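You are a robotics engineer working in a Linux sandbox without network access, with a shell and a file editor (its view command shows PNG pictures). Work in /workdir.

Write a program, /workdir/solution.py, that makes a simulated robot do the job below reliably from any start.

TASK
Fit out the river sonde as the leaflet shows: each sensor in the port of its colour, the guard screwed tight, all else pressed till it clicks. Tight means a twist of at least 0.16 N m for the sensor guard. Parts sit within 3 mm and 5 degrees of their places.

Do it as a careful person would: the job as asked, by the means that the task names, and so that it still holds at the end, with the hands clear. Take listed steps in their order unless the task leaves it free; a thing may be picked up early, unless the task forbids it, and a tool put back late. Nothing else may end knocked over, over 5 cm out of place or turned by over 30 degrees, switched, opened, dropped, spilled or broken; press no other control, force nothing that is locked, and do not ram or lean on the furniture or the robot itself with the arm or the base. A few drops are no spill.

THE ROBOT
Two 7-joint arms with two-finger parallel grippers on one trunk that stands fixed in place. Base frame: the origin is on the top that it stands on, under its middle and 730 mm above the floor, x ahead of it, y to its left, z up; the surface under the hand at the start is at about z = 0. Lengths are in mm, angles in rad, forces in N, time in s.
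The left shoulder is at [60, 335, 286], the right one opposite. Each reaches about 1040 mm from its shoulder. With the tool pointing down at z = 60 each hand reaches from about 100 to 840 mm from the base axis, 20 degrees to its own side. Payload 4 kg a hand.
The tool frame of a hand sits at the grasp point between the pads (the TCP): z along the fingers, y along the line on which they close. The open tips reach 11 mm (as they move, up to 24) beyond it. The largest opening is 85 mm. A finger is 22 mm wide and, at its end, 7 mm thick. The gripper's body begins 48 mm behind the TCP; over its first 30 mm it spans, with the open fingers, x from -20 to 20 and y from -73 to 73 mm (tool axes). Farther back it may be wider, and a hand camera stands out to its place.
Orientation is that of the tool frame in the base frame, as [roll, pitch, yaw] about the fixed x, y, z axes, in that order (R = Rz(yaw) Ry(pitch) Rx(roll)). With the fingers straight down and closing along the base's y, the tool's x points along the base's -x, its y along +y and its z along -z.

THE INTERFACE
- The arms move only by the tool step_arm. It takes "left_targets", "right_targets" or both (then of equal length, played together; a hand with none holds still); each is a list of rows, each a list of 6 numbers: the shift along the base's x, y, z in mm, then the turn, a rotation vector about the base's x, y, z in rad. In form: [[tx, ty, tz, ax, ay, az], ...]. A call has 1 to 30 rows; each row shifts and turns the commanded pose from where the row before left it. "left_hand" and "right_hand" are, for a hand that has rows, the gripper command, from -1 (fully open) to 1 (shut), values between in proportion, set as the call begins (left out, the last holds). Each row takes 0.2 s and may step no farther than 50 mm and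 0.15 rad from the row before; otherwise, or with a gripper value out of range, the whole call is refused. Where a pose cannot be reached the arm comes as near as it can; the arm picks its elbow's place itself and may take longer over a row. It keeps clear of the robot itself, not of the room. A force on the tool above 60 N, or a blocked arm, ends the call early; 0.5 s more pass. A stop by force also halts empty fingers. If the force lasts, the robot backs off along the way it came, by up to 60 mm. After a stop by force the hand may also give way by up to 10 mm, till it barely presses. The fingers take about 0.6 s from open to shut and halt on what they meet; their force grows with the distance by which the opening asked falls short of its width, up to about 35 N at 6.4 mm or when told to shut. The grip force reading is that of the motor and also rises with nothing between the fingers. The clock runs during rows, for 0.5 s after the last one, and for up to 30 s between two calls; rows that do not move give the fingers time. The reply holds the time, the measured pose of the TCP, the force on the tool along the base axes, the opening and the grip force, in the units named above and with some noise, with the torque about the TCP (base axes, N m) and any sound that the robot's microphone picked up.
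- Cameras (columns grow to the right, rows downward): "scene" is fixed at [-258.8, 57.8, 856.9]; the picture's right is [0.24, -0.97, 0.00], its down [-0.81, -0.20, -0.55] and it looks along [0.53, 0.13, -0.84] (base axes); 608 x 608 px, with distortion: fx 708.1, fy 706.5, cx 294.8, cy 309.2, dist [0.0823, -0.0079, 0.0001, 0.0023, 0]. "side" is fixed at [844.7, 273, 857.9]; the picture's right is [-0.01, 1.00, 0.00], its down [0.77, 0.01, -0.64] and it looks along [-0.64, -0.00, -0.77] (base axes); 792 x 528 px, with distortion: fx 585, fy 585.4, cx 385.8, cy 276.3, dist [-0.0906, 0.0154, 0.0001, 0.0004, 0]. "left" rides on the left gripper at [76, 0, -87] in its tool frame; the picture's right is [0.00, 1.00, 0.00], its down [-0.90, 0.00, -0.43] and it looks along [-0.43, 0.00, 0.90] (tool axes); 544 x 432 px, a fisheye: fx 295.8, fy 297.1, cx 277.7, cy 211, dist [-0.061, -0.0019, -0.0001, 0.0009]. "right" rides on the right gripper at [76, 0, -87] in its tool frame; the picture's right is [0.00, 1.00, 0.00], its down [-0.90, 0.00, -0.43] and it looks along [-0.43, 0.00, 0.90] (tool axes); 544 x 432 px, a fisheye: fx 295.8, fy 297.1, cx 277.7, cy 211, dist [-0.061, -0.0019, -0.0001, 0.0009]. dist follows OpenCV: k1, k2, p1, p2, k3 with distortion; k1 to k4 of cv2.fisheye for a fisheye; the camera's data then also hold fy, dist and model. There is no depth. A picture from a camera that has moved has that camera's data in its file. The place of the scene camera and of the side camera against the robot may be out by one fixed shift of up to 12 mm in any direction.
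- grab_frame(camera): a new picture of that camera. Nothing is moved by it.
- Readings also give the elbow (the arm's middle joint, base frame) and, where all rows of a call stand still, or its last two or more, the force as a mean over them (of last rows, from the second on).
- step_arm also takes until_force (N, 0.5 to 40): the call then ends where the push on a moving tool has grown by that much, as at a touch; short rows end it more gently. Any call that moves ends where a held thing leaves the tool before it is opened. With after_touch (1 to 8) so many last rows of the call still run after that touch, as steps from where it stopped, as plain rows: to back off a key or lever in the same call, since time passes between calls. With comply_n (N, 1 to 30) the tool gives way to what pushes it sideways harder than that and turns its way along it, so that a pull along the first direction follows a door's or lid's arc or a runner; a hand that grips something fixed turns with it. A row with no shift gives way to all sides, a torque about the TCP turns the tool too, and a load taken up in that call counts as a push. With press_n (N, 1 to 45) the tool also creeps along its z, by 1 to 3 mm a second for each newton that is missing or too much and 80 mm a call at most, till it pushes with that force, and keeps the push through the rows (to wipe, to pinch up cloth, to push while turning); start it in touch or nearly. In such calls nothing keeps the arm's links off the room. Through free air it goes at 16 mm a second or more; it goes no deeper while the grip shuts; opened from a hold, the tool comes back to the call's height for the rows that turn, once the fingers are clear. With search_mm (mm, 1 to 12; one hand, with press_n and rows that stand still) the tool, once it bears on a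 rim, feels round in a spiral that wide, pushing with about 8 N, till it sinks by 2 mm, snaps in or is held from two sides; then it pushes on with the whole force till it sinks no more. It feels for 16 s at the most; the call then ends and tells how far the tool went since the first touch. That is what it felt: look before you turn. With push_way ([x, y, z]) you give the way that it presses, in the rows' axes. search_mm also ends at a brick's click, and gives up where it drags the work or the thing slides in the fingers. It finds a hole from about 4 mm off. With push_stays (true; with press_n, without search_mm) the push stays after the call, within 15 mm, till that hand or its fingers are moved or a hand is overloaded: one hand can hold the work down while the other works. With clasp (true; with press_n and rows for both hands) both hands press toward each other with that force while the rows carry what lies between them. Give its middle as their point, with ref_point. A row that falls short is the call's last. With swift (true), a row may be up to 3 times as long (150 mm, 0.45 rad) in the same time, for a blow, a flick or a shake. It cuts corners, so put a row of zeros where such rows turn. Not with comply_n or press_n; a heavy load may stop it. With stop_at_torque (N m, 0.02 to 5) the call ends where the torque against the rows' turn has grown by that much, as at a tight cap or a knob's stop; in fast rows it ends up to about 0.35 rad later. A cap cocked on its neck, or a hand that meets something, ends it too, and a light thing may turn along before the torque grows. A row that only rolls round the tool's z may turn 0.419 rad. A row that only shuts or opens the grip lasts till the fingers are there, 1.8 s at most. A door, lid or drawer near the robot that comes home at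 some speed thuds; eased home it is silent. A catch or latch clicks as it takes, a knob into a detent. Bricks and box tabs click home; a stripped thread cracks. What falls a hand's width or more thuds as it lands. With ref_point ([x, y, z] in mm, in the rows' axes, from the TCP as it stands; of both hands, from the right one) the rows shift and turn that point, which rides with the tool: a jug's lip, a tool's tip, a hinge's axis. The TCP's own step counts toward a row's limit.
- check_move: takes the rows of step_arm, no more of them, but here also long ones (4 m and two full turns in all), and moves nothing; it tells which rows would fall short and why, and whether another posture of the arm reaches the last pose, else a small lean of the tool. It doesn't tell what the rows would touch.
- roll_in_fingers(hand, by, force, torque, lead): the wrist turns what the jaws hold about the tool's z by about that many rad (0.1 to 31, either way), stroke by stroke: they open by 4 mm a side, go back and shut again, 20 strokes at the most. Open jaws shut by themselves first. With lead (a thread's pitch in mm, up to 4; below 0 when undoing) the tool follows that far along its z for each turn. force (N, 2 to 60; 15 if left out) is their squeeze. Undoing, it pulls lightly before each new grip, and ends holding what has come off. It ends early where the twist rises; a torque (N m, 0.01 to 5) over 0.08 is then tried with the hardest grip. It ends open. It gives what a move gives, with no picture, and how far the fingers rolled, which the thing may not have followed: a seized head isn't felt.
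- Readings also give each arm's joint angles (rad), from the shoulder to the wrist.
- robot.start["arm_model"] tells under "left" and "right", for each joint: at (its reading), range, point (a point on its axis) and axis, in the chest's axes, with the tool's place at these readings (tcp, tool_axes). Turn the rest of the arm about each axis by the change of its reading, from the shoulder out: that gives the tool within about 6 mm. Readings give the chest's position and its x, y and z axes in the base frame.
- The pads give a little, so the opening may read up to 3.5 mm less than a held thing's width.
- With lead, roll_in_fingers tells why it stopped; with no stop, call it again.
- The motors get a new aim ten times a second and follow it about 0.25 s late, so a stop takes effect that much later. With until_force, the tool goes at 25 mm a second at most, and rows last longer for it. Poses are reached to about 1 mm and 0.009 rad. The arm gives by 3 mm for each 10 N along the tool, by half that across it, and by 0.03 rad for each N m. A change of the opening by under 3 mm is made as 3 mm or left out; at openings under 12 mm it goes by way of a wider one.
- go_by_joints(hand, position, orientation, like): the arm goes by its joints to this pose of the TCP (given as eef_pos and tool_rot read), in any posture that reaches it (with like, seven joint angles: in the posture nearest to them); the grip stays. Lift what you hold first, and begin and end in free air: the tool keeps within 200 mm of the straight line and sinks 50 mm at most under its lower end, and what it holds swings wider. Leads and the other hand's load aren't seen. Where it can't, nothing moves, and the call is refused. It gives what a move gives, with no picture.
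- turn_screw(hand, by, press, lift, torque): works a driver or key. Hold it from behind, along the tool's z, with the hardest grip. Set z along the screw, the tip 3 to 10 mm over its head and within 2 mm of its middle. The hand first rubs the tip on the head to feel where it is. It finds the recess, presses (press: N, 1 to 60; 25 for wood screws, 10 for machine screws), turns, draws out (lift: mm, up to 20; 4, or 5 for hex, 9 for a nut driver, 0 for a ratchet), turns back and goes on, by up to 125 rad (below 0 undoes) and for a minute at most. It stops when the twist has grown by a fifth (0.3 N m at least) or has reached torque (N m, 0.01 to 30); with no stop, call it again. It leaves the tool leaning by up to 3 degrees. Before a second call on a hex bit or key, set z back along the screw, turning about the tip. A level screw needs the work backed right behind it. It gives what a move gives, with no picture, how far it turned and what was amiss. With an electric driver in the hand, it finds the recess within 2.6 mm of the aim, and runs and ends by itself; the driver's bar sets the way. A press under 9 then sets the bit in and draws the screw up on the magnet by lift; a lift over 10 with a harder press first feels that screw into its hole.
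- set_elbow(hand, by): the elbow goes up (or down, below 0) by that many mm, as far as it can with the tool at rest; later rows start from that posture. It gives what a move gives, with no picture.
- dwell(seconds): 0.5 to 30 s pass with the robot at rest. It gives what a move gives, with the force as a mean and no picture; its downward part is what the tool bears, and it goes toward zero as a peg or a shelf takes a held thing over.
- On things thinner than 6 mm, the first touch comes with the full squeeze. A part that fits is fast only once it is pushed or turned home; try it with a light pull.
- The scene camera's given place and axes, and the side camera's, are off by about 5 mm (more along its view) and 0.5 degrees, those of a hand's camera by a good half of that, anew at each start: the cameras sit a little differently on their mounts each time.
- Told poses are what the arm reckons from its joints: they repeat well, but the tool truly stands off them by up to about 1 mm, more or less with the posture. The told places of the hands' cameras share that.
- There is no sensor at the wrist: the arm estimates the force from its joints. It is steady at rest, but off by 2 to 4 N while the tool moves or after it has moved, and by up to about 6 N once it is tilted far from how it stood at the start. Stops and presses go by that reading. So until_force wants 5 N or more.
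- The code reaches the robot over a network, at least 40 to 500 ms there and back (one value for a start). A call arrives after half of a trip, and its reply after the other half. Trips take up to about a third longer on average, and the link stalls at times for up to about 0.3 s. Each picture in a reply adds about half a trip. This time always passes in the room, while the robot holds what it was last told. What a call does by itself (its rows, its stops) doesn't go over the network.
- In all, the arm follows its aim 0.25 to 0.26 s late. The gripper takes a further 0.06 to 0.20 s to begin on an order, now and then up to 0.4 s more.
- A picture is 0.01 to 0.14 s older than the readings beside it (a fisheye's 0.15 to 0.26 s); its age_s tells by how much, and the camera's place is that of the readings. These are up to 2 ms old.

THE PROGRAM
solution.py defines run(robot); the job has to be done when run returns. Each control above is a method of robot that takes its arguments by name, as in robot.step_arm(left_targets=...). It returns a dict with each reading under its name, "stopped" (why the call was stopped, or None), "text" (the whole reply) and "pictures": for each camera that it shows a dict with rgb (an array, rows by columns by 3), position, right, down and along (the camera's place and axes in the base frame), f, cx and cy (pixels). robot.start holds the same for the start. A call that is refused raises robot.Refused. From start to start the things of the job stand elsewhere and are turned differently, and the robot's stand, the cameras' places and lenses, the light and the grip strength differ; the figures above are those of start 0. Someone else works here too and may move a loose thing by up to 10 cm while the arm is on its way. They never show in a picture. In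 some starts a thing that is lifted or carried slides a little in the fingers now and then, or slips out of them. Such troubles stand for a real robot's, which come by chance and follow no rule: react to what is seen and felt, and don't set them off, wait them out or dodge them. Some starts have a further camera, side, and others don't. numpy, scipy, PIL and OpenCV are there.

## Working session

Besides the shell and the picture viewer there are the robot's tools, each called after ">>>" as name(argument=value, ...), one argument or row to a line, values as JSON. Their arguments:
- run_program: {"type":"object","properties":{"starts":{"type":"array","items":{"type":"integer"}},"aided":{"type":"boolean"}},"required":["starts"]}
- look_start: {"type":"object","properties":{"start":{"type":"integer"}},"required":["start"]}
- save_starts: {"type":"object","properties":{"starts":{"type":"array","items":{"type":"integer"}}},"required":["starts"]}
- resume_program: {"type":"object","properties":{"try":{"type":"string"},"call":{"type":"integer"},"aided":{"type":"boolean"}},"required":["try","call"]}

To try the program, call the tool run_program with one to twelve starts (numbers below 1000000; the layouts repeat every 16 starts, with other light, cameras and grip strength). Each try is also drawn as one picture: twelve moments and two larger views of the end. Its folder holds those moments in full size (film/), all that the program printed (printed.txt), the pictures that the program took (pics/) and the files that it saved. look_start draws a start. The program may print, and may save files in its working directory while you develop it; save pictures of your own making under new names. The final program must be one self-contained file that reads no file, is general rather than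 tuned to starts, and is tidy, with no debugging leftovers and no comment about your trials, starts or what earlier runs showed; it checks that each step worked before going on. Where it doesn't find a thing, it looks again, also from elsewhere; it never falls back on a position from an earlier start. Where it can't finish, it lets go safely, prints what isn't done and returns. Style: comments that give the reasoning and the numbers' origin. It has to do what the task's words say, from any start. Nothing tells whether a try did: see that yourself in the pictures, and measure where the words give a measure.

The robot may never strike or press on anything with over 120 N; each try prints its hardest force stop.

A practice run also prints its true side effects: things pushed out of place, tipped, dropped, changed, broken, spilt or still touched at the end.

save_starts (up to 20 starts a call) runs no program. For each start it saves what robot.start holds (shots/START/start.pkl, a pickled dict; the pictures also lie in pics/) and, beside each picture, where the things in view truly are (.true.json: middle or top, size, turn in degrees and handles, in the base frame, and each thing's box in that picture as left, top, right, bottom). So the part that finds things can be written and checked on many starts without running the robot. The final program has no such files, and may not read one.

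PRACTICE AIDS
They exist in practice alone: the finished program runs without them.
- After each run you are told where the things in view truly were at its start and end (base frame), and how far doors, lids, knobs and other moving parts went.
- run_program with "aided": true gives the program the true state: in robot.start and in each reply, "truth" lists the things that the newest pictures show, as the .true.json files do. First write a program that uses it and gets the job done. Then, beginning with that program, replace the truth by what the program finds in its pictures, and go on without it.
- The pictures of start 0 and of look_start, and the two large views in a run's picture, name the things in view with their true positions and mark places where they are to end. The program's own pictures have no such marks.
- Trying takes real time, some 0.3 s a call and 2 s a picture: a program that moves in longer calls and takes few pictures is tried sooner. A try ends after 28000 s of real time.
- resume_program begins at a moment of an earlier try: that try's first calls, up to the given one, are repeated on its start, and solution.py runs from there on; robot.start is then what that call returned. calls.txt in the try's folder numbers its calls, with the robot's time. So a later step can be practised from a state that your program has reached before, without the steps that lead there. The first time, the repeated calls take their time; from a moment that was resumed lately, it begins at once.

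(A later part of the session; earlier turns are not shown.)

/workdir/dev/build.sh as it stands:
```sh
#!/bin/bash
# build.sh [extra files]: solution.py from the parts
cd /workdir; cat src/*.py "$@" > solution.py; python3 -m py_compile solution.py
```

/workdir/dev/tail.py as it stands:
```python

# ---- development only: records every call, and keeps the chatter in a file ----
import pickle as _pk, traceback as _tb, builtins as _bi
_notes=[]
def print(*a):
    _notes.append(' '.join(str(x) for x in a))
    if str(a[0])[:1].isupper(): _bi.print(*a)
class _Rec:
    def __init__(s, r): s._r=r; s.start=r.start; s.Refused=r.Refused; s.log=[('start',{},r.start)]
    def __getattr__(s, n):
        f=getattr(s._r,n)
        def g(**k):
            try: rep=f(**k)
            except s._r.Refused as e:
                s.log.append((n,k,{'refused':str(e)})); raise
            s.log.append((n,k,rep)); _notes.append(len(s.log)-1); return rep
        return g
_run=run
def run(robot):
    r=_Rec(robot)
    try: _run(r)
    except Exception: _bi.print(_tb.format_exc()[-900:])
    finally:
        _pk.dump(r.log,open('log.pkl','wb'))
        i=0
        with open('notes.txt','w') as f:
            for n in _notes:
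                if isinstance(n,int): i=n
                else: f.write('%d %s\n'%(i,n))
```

```bash
cd /workdir/dev; cp ../solution.py versions/038_final.py; cat mkdrop.sh; cat drop*.py 2>/dev/null | head -70; grep -l "far guard" ../runs/*/notes.txt
```

```text
#!/bin/bash
# mkdrop.sh name name ...
cd /workdir; L=$(python3 -c "import sys;print(sys.argv[1:])" "$@"); sed "s/DROPLIST/$L/" dev/drop.py > /tmp/drop_x.py; dev/build.sh dev/tail.py /tmp/drop_x.py

# ---- development only: drops parts once each, somewhere on their way ----
_DROP=DROPLIST
_N={'optical sensor':'yellow','turbidity sensor':'red','pH sensor':'blue','conductivity sensor':'green','sensor wiper':'wiper','sensor guard':'guard','steel sinker':'sinker'}
_put=Job.put_on;_ff=Job.find_fallen
def _put_on(self,name):
    if not hasattr(self,'_g'):
        self._g=np.random.default_rng(int(abs(sum(self.arm.robot.start['left_eef_pos']))*1000+self.views[0].f[0]*100));self._left=list(_DROP)
    if name in self._left:
        self._left.remove(name);arm=self.arm;st=arm.step
        def cut(rows,opening=None,**k):
            n=int(self._g.integers(0,max(len(rows)-1,1))); del arm.step
            if n: st(rows[:n])
            st(rows[n:n+3],opening=PARTS[name].wide); st(STILL*6)
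            print("drop",name,n,len(rows),arm.pose[0].round())
            raise Trouble("dropped "+name)
        arm.step=cut
    try: _put(self,name)
    finally: self.arm.__dict__.pop('step',None)
def _find(self,name,*a):
    _ff(self,name,*a)
    T=[t for t in self.arm.readings.get('truth',[]) if _N.get(t['name'])==name]
    print('truth',name,[(t['centre'],t['yaw'],t['tilt']) for t in T])
Job.put_on=_put_on;Job.find_fallen=_find
class _Over(Exception): pass
_call=Arm.call
def _counted(self,name,**k):
    if len(self.robot.log)>BOUND: raise _Over("too many calls")
    return _call(self,name,**k)
Arm.call=_counted
BOUND=760
../runs/032_start70/notes.txt
```

```bash
cd /workdir/dev; ./mkdrop.sh guard guard; tail -3 ../solution.py
```

```text
    return _call(self,name,**k)
Arm.call=_counted
BOUND=760
```

>>> run_program(
  starts=[0,1,2,3,4,5,7,8,9,10,11,13],
  aided=true,
)

```text
start 0: the program ran to its end; ended at 1447 s after 760 calls; force stops 0; side effects: none; picture: runs/039_start0/film.png
truly, at the start (base frame, mm): pH sensor middle [385.0, 262.0, 47.0], turned -141.0 degrees; conductivity sensor middle [447.0, 312.0, 47.0], turned -141.0 degrees; optical sensor middle [354.0, 236.0, 47.0], turned -141.0 degrees; turbidity sensor middle [416.0, 287.0, 47.0], turned -141.0 degrees; sensor wiper middle [328.0, 205.0, 58.0], turned -141.0 degrees; sensor guard middle [242.0, -20.0, 29.0], turned 90.0 degrees; steel sinker middle [37.0, 138.0, 13.0], turned -8.0 degrees; sonde leaflet middle [530.0, -27.0, 133.0], turned -127.0 degrees; sensor holder middle [385.0, 262.0, 19.0], turned -141.0 degrees
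truly, at the end (base frame, mm): pH sensor middle [283.0, 129.0, 113.0], turned 107.0 degrees; conductivity sensor middle [267.0, 113.0, 113.0], turned 74.0 degrees; optical sensor middle [283.0, 98.0, 113.0], turned 180.0 degrees; turbidity sensor middle [298.0, 113.0, 113.0], turned -136.0 degrees; sensor wiper middle [288.0, 108.0, 124.0], turned -135.0 degrees; sensor guard middle [72.0, 247.0, 28.0], turned -104.0 degrees; steel sinker middle [37.0, 138.0, 13.0], turned -8.0 degrees; sensor holder middle [385.0, 261.0, 19.0], turned -141.0 degrees; sonde leaflet middle [530.0, -27.0, 133.0], turned -127.0 degrees
Trouble: the guard is not where it was
Trouble: dropped guard
Trouble: the guard is not where it was
Trouble: the guard is nowhere to be seen
    ~~~^^^^^^^^^^^^^^^^^^^^^^^^^^^^^^^^^^^^^^^^^^^^^^^^^^^^^^^^^^^^^^^^^^^^^^^
                                   for detour in (False, True)):
                                   ^^^^^^^^^^^^^^^^^^^^^^^^^^^^
  File "solution.py", line 1096, in <genexpr>
    if not self.parked and not any(self.travel([self.chain.forward(posture)[:2]], posture, detour=detour)
                                   ~~~~~~~~~~~^^^^^^^^^^^^^^^^^^^^^^^^^^^^^^^^^^^^^^^^^^^^^^^^^^^^^^^^^^^
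  File "solution.py", line 1079, in travel
    reply = self.step(rows_along(*path) + STILL, opening=opening)
  File "solution.py", line 881, in step
    reply = self.call("step_arm", **{self.side + "_targets": part}, **options)
  File "solution.py", line 2161, in _counted
    if len(self.robot.log)>BOUND: raise _Over("too many calls")
                                  ^^^^^^^^^^^^^^^^^^^^^^^^^^^^^
<run_path>._Over: too many calls

start 1: the program ran to its end; ended at 1504 s after 712 calls; force stops 0; side effects: sd guard was dropped, not set down; picture: runs/039_start1/film.png
truly, at the start (base frame, mm): pH sensor middle [310.0, 187.0, 47.0], turned -68.0 degrees; conductivity sensor middle [280.0, 261.0, 47.0], turned -68.0 degrees; optical sensor middle [325.0, 150.0, 47.0], turned -68.0 degrees; turbidity sensor middle [295.0, 224.0, 47.0], turned -68.0 degrees; sensor wiper middle [347.0, 117.0, 58.0], turned -68.0 degrees; sensor guard middle [157.0, -95.0, 29.0], turned 34.0 degrees; steel sinker middle [374.0, -169.0, 13.0], turned 127.0 degrees; sonde leaflet middle [572.0, 60.0, 133.0], turned -91.0 degrees; sensor holder middle [310.0, 187.0, 19.0], turned -68.0 degrees
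truly, at the end (base frame, mm): pH sensor middle [259.0, 41.0, 113.0], turned -15.0 degrees; conductivity sensor middle [259.0, 19.0, 113.0], turned 135.0 degrees; optical sensor middle [281.0, 19.0, 113.0], turned -125.0 degrees; turbidity sensor middle [281.0, 41.0, 113.0], turned -90.0 degrees; sensor wiper middle [277.0, 30.0, 124.0], turned -89.0 degrees; sensor guard middle [270.0, 30.0, 129.0], turned -11.0 degrees; steel sinker middle [270.0, 30.0, 195.0], turned 117.0 degrees; sensor holder middle [310.0, 188.0, 19.0], turned -68.0 degrees; sonde leaflet middle [572.0, 60.0, 133.0], turned -91.0 degrees
Trouble: the wiper does not go in
Trouble: the wiper is not where it was
Trouble: dropped guard
Trouble: dropped guard
Trouble: the part slipped out of the left hand
The sonde is fitted out.

start 2: the program ran to its end; ended at 858 s after 404 calls; force stops 0; side effects: sd guard was dropped, not set down; picture: runs/039_start2/film.png
truly, at the start (base frame, mm): pH sensor middle [234.0, 239.0, 47.0], turned -69.0 degrees; conductivity sensor middle [205.0, 314.0, 47.0], turned -69.0 degrees; optical sensor middle [248.0, 202.0, 47.0], turned -69.0 degrees; turbidity sensor middle [219.0, 276.0, 47.0], turned -69.0 degrees; sensor wiper middle [270.0, 168.0, 58.0], turned -69.0 degrees; sensor guard middle [85.0, -130.0, 29.0], turned 178.0 degrees; steel sinker middle [283.0, -187.0, 13.0], turned 151.0 degrees; sonde leaflet middle [485.0, -50.0, 133.0], turned -87.0 degrees; seal packet middle [540.0, 490.0, 20.0], turned -86.0 degrees; sensor holder middle [234.0, 239.0, 19.0], turned -69.0 degrees
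truly, at the end (base frame, mm): pH sensor middle [209.0, 41.0, 113.0], turned -16.0 degrees; conductivity sensor middle [209.0, 19.0, 113.0], turned 134.0 degrees; optical sensor middle [231.0, 19.0, 113.0], turned -121.0 degrees; turbidity sensor middle [231.0, 41.0, 113.0], turned -76.0 degrees; sensor wiper middle [227.0, 30.0, 124.0], turned -91.0 degrees; sensor guard middle [220.0, 30.0, 129.0], turned 8.0 degrees; steel sinker middle [220.0, 30.0, 195.0], turned -164.0 degrees; sonde leaflet middle [485.0, -50.0, 133.0], turned -87.0 degrees; sensor holder middle [234.0, 239.0, 19.0], turned -69.0 degrees
Trouble: dropped guard
Trouble: dropped guard
The sonde is fitted out.

start 3: the program ran to its end; ended at 1517 s after 759 calls; force stops 0; side effects: sd guard was dropped, not set down; picture: runs/039_start3/film.png
truly, at the start (base frame, mm): pH sensor middle [312.0, 111.0, 47.0], turned -64.0 degrees; conductivity sensor middle [277.0, 183.0, 47.0], turned -64.0 degrees; optical sensor middle [330.0, 75.0, 47.0], turned -64.0 degrees; turbidity sensor middle [295.0, 147.0, 47.0], turned -64.0 degrees; sensor wiper middle [354.0, 43.0, 58.0], turned -64.0 degrees; sensor guard middle [294.0, -291.0, 29.0], turned -119.0 degrees; steel sinker middle [68.0, -160.0, 13.0], turned 168.0 degrees; sonde leaflet middle [498.0, -172.0, 133.0], turned -87.0 degrees; sensor holder middle [312.0, 111.0, 19.0], turned -64.0 degrees; seal packet middle [540.0, 340.0, 20.0], turned -86.0 degrees
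truly, at the end (base frame, mm): pH sensor middle [209.0, -109.0, 113.0], turned -30.0 degrees; conductivity sensor middle [209.0, -131.0, 113.0], turned 168.0 degrees; optical sensor middle [231.0, -131.0, 113.0], turned -135.0 degrees; turbidity sensor middle [231.0, -109.0, 113.0], turned -91.0 degrees; sensor wiper middle [227.0, -120.0, 124.0], turned -90.0 degrees; sensor guard middle [220.0, -120.0, 129.0], turned 11.0 degrees; steel sinker middle [220.0, -120.0, 195.0], turned -137.0 degrees; sonde leaflet middle [498.0, -172.0, 133.0], turned -87.0 degrees; sensor holder middle [312.0, 111.0, 19.0], turned -64.0 degrees
Trouble: dropped guard
Trouble: dropped guard
Trouble: the guard is not where it was
The sonde is fitted out.

start 4: the program ran to its end; ended at 885 s after 414 calls; force stops 0; side effects: sd guard was dropped, not set down; picture: runs/039_start4/film.png
truly, at the start (base frame, mm): pH sensor middle [239.0, 145.0, 47.0], turned -117.0 degrees; conductivity sensor middle [276.0, 217.0, 47.0], turned -117.0 degrees; optical sensor middle [221.0, 110.0, 47.0], turned -117.0 degrees; turbidity sensor middle [258.0, 181.0, 47.0], turned -117.0 degrees; sensor wiper middle [210.0, 71.0, 58.0], turned -117.0 degrees; sensor guard middle [220.0, -146.0, 29.0], turned 52.0 degrees; steel sinker middle [419.0, -123.0, 13.0], turned -40.0 degrees; sonde leaflet middle [583.0, 12.0, 133.0], turned -92.0 degrees; sensor holder middle [239.0, 145.0, 19.0], turned -117.0 degrees; seal packet middle [640.0, 540.0, 20.0], turned -86.0 degrees
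truly, at the end (base frame, mm): pH sensor middle [309.0, 91.0, 113.0], turned -46.0 degrees; conductivity sensor middle [309.0, 69.0, 113.0], turned 120.0 degrees; optical sensor middle [331.0, 69.0, 113.0], turned -106.0 degrees; turbidity sensor middle [331.0, 91.0, 113.0], turned -91.0 degrees; sensor wiper middle [327.0, 80.0, 124.0], turned -90.0 degrees; sensor guard middle [320.0, 80.0, 129.0], turned -11.0 degrees; steel sinker middle [320.0, 80.0, 195.0], turned -40.0 degrees; sensor holder middle [239.0, 146.0, 19.0], turned -117.0 degrees; sonde leaflet middle [583.0, 12.0, 133.0], turned -92.0 degrees
Trouble: dropped guard
Trouble: dropped guard
The sonde is fitted out.

start 5: the program ran to its end; ended at 940 s after 424 calls; force stops 0; side effects: sd guard was dropped, not set down; picture: runs/039_start5/film.png
truly, at the start (base frame, mm): pH sensor middle [195.0, 330.0, 47.0], turned -98.0 degrees; conductivity sensor middle [207.0, 409.0, 47.0], turned -98.0 degrees; optical sensor middle [190.0, 291.0, 47.0], turned -98.0 degrees; turbidity sensor middle [201.0, 370.0, 47.0], turned -98.0 degrees; sensor wiper middle [192.0, 250.0, 58.0], turned -98.0 degrees; sensor guard middle [184.0, -26.0, 29.0], turned -178.0 degrees; steel sinker middle [198.0, -129.0, 13.0], turned -156.0 degrees; sonde leaflet middle [437.0, 183.0, 133.0], turned -79.0 degrees; seal packet middle [540.0, 540.0, 20.0], turned -86.0 degrees; sensor holder middle [195.0, 330.0, 19.0], turned -98.0 degrees
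truly, at the end (base frame, mm): pH sensor middle [209.0, 91.0, 113.0], turned 27.0 degrees; conductivity sensor middle [209.0, 69.0, 113.0], turned -138.0 degrees; optical sensor middle [231.0, 69.0, 113.0], turned -167.0 degrees; turbidity sensor middle [231.0, 91.0, 113.0], turned 57.0 degrees; sensor wiper middle [227.0, 80.0, 124.0], turned -90.0 degrees; sensor guard middle [220.0, 80.0, 129.0], turned -34.0 degrees; steel sinker middle [220.0, 80.0, 195.0], turned -67.0 degrees; sonde leaflet middle [437.0, 183.0, 133.0], turned -79.0 degrees; sensor holder middle [195.0, 330.0, 19.0], turned -98.0 degrees
Trouble: dropped guard
Trouble: dropped guard
The sonde is fitted out.

start 7: the program ran to its end; ended at 1489 s after 760 calls; force stops 0; side effects: sd guard was dropped, not set down; picture: runs/039_start7/film.png
truly, at the start (base frame, mm): pH sensor middle [400.0, 317.0, 47.0], turned -70.0 degrees; conductivity sensor middle [373.0, 392.0, 47.0], turned -70.0 degrees; optical sensor middle [414.0, 280.0, 47.0], turned -70.0 degrees; turbidity sensor middle [386.0, 355.0, 47.0], turned -70.0 degrees; sensor wiper middle [436.0, 245.0, 58.0], turned -70.0 degrees; sensor guard middle [445.0, 27.0, 29.0], turned 85.0 degrees; steel sinker middle [379.0, -150.0, 13.0], turned 121.0 degrees; sensor holder middle [400.0, 317.0, 19.0], turned -70.0 degrees; seal packet middle [640.0, 540.0, 20.0], turned -86.0 degrees; sonde leaflet middle [615.0, 41.0, 133.0], turned -88.0 degrees
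truly, at the end (base frame, mm): pH sensor middle [309.0, 91.0, 113.0], turned -31.0 degrees; conductivity sensor middle [309.0, 69.0, 113.0], turned 133.0 degrees; optical sensor middle [331.0, 69.0, 113.0], turned -136.0 degrees; turbidity sensor middle [331.0, 91.0, 113.0], turned -93.0 degrees; sensor wiper middle [327.0, 80.0, 124.0], turned -90.0 degrees; sensor guard middle [320.0, 80.0, 129.0], turned -9.0 degrees; steel sinker middle [320.0, 80.0, 195.0], turned 121.0 degrees; sonde leaflet middle [615.0, 41.0, 133.0], turned -88.0 degrees; sensor holder middle [400.0, 317.0, 19.0], turned -70.0 degrees
Trouble: dropped guard
Trouble: the guard is nowhere to be seen
Trouble: the guard is not where it was
Trouble: dropped guard
The sonde is fitted out.

start 8: the program ran to its end; ended at 1598 s after 762 calls; force stops 0; side effects: none; picture: runs/039_start8/film.png
truly, at the start (base frame, mm): pH sensor middle [325.0, 231.0, 47.0], turned -167.0 degrees; conductivity sensor middle [403.0, 249.0, 47.0], turned -167.0 degrees; optical sensor middle [286.0, 222.0, 47.0], turned -167.0 degrees; turbidity sensor middle [364.0, 240.0, 47.0], turned -167.0 degrees; sensor wiper middle [249.0, 205.0, 58.0], turned -167.0 degrees; sensor guard middle [197.0, -21.0, 29.0], turned -89.0 degrees; steel sinker middle [72.0, 148.0, 13.0], turned -16.0 degrees; sonde leaflet middle [444.0, -77.0, 133.0], turned -138.0 degrees; sensor holder middle [325.0, 231.0, 19.0], turned -167.0 degrees
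truly, at the end (base frame, mm): pH sensor middle [283.0, 129.0, 113.0], turned 106.0 degrees; conductivity sensor middle [267.0, 113.0, 113.0], turned -57.0 degrees; optical sensor middle [283.0, 98.0, 113.0], turned -134.0 degrees; turbidity sensor middle [298.0, 113.0, 113.0], turned -149.0 degrees; sensor wiper middle [288.0, 108.0, 124.0], turned -135.0 degrees; sensor guard middle [902.0, 383.0, 29.0], turned -139.0 degrees; steel sinker middle [72.0, 148.0, 13.0], turned -16.0 degrees; sensor holder middle [325.0, 231.0, 19.0], turned -167.0 degrees; sonde leaflet middle [444.0, -77.0, 133.0], turned -138.0 degrees
Trouble: the part slipped out of the right hand
Trouble: dropped guard
Trouble: dropped guard
Trouble: the guard is nowhere to be seen
    ~~~^^^^^^^^^^^^^^^^^^^^^^^^^^^^^^^^^^^^^^^^^^^^^^^^^^^^^^^^^^^^^^^^^^^^^^^
                                   for detour in (False, True)):
                                   ^^^^^^^^^^^^^^^^^^^^^^^^^^^^
  File "solution.py", line 1096, in <genexpr>
    if not self.parked and not any(self.travel([self.chain.forward(posture)[:2]], posture, detour=detour)
                                   ~~~~~~~~~~~^^^^^^^^^^^^^^^^^^^^^^^^^^^^^^^^^^^^^^^^^^^^^^^^^^^^^^^^^^^
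  File "solution.py", line 1079, in travel
    reply = self.step(rows_along(*path) + STILL, opening=opening)
  File "solution.py", line 881, in step
    reply = self.call("step_arm", **{self.side + "_targets": part}, **options)
  File "solution.py", line 2161, in _counted
    if len(self.robot.log)>BOUND: raise _Over("too many calls")
                                  ^^^^^^^^^^^^^^^^^^^^^^^^^^^^^
<run_path>._Over: too many calls

start 9: the program ran to its end; ended at 824 s after 388 calls; force stops 0; side effects: sd guard was dropped, not set down; picture: runs/039_start9/film.png
truly, at the start (base frame, mm): pH sensor middle [130.0, 141.0, 47.0], turned -68.0 degrees; conductivity sensor middle [100.0, 215.0, 47.0], turned -68.0 degrees; optical sensor middle [146.0, 104.0, 47.0], turned -68.0 degrees; turbidity sensor middle [115.0, 178.0, 47.0], turned -68.0 degrees; sensor wiper middle [168.0, 71.0, 58.0], turned -68.0 degrees; sensor guard middle [270.0, 122.0, 29.0], turned -77.0 degrees; steel sinker middle [280.0, -152.0, 13.0], turned -69.0 degrees; sonde leaflet middle [508.0, -10.0, 133.0], turned -95.0 degrees; seal packet middle [540.0, 440.0, 20.0], turned -86.0 degrees; sensor holder middle [130.0, 141.0, 19.0], turned -68.0 degrees
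truly, at the end (base frame, mm): pH sensor middle [209.0, -9.0, 113.0], turned -30.0 degrees; conductivity sensor middle [209.0, -31.0, 113.0], turned 30.0 degrees; optical sensor middle [231.0, -31.0, 113.0], turned -135.0 degrees; turbidity sensor middle [231.0, -9.0, 113.0], turned -90.0 degrees; sensor wiper middle [227.0, -20.0, 124.0], turned -92.0 degrees; sensor guard middle [220.0, -20.0, 129.0], turned 69.0 degrees; steel sinker middle [220.0, -20.0, 195.0], turned -69.0 degrees; sensor holder middle [130.0, 141.0, 19.0], turned -68.0 degrees; sonde leaflet middle [509.0, -10.0, 133.0], turned -95.0 degrees
Trouble: dropped guard
Trouble: dropped guard
The sonde is fitted out.

start 10: the program ran to its end; ended at 826 s after 379 calls; force stops 0; side effects: sd guard was dropped, not set down; picture: runs/039_start10/film.png
truly, at the start (base frame, mm): pH sensor middle [304.0, 349.0, 47.0], turned -123.0 degrees; conductivity sensor middle [348.0, 416.0, 47.0], turned -123.0 degrees; optical sensor middle [283.0, 315.0, 47.0], turned -123.0 degrees; turbidity sensor middle [326.0, 383.0, 47.0], turned -123.0 degrees; sensor wiper middle [268.0, 277.0, 58.0], turned -123.0 degrees; sensor guard middle [191.0, 36.0, 29.0], turned -31.0 degrees; steel sinker middle [294.0, -250.0, 13.0], turned -57.0 degrees; sonde leaflet middle [500.0, 58.0, 133.0], turned -93.0 degrees; seal packet middle [590.0, 590.0, 20.0], turned -86.0 degrees; sensor holder middle [304.0, 349.0, 19.0], turned -123.0 degrees
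truly, at the end (base frame, mm): pH sensor middle [259.0, 141.0, 113.0], turned 167.0 degrees; conductivity sensor middle [259.0, 119.0, 113.0], turned 92.0 degrees; optical sensor middle [281.0, 119.0, 113.0], turned -134.0 degrees; turbidity sensor middle [281.0, 141.0, 113.0], turned 106.0 degrees; sensor wiper middle [277.0, 130.0, 124.0], turned -89.0 degrees; sensor guard middle [270.0, 130.0, 129.0], turned 153.0 degrees; steel sinker middle [270.0, 130.0, 195.0], turned 33.0 degrees; sonde leaflet middle [500.0, 58.0, 133.0], turned -93.0 degrees; sensor holder middle [305.0, 349.0, 19.0], turned -122.0 degrees
Trouble: dropped guard
Trouble: dropped guard
The sonde is fitted out.

start 11: the program ran to its end; ended at 985 s after 474 calls; force stops 0; side effects: none; picture: runs/039_start11/film.png
truly, at the start (base frame, mm): pH sensor middle [272.0, 249.0, 47.0], turned -60.0 degrees; conductivity sensor middle [233.0, 318.0, 47.0], turned -60.0 degrees; optical sensor middle [292.0, 214.0, 47.0], turned -60.0 degrees; turbidity sensor middle [253.0, 283.0, 47.0], turned -60.0 degrees; sensor wiper middle [319.0, 183.0, 58.0], turned -60.0 degrees; sensor guard middle [251.0, -297.0, 29.0], turned 179.0 degrees; steel sinker middle [237.0, -72.0, 13.0], turned 128.0 degrees; seal packet middle [590.0, 490.0, 20.0], turned -86.0 degrees; sonde leaflet middle [573.0, 58.0, 133.0], turned -91.0 degrees; sensor holder middle [272.0, 249.0, 19.0], turned -60.0 degrees
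truly, at the end (base frame, mm): pH sensor middle [259.0, 41.0, 113.0], turned -16.0 degrees; conductivity sensor middle [259.0, 19.0, 113.0], turned -106.0 degrees; optical sensor middle [281.0, 19.0, 113.0], turned -121.0 degrees; turbidity sensor middle [281.0, 41.0, 113.0], turned -105.0 degrees; sensor wiper middle [277.0, 30.0, 124.0], turned -91.0 degrees; sensor guard middle [270.0, 30.0, 129.0], turned 69.0 degrees; steel sinker middle [270.0, 30.0, 195.0], turned 151.0 degrees; sensor holder middle [272.0, 248.0, 19.0], turned -60.0 degrees; sonde leaflet middle [573.0, 58.0, 133.0], turned -91.0 degrees
Trouble: dropped guard
Trouble: the part slipped out of the left hand
The sonde is fitted out.

start 13: the program ran to its end; ended at 906 s after 408 calls; force stops 0; side effects: sd guard was dropped, not set down; picture: runs/039_start13/film.png
truly, at the start (base frame, mm): pH sensor middle [221.0, 171.0, 47.0], turned -110.0 degrees; conductivity sensor middle [248.0, 246.0, 47.0], turned -110.0 degrees; optical sensor middle [208.0, 133.0, 47.0], turned -110.0 degrees; turbidity sensor middle [235.0, 209.0, 47.0], turned -110.0 degrees; sensor wiper middle [202.0, 93.0, 58.0], turned -110.0 degrees; sensor guard middle [419.0, 59.0, 29.0], turned 76.0 degrees; steel sinker middle [436.0, -135.0, 13.0], turned -36.0 degrees; sonde leaflet middle [604.0, 139.0, 133.0], turned -91.0 degrees; sensor holder middle [221.0, 171.0, 19.0], turned -110.0 degrees; seal packet middle [640.0, 540.0, 20.0], turned -86.0 degrees
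truly, at the end (base frame, mm): pH sensor middle [309.0, 91.0, 113.0], turned 163.0 degrees; conductivity sensor middle [309.0, 69.0, 113.0], turned -77.0 degrees; optical sensor middle [331.0, 69.0, 113.0], turned -136.0 degrees; turbidity sensor middle [331.0, 91.0, 113.0], turned -92.0 degrees; sensor wiper middle [327.0, 80.0, 124.0], turned -90.0 degrees; sensor guard middle [320.0, 80.0, 129.0], turned -8.0 degrees; steel sinker middle [320.0, 80.0, 195.0], turned 24.0 degrees; sensor holder middle [221.0, 171.0, 19.0], turned -110.0 degrees; sonde leaflet middle [604.0, 139.0, 133.0], turned -91.0 degrees
Trouble: the guard is not where it was
Trouble: dropped guard
Trouble: dropped guard
The sonde is fitted out.
```

```bash
cd /workdir; ls runs | tail -15; wc -l src/*.py; cat dev/final.sh; cat dev/build.sh
```

```text
037_start86
037_start87
038_start79
039_start0
039_start1
039_start10
039_start11
039_start13
039_start2
039_start3
039_start4
039_start5
039_start7
039_start8
039_start9
    18 src/00_head.py
   132 src/10_geo.py
   218 src/20_view.py
   315 src/30_find.py
   428 src/40_arm.py
   993 src/50_job.py
  2104 total
#!/bin/bash
# the finished program: the parts without their development prints
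cd /workdir; cat src/*.py | grep -v -E '^\s*print\("[a-z]' > solution.py; python3 -m py_compile solution.py
#!/bin/bash
# build.sh [extra files]: solution.py from the parts
cd /workdir; cat src/*.py "$@" > solution.py; python3 -m py_compile solution.py
```

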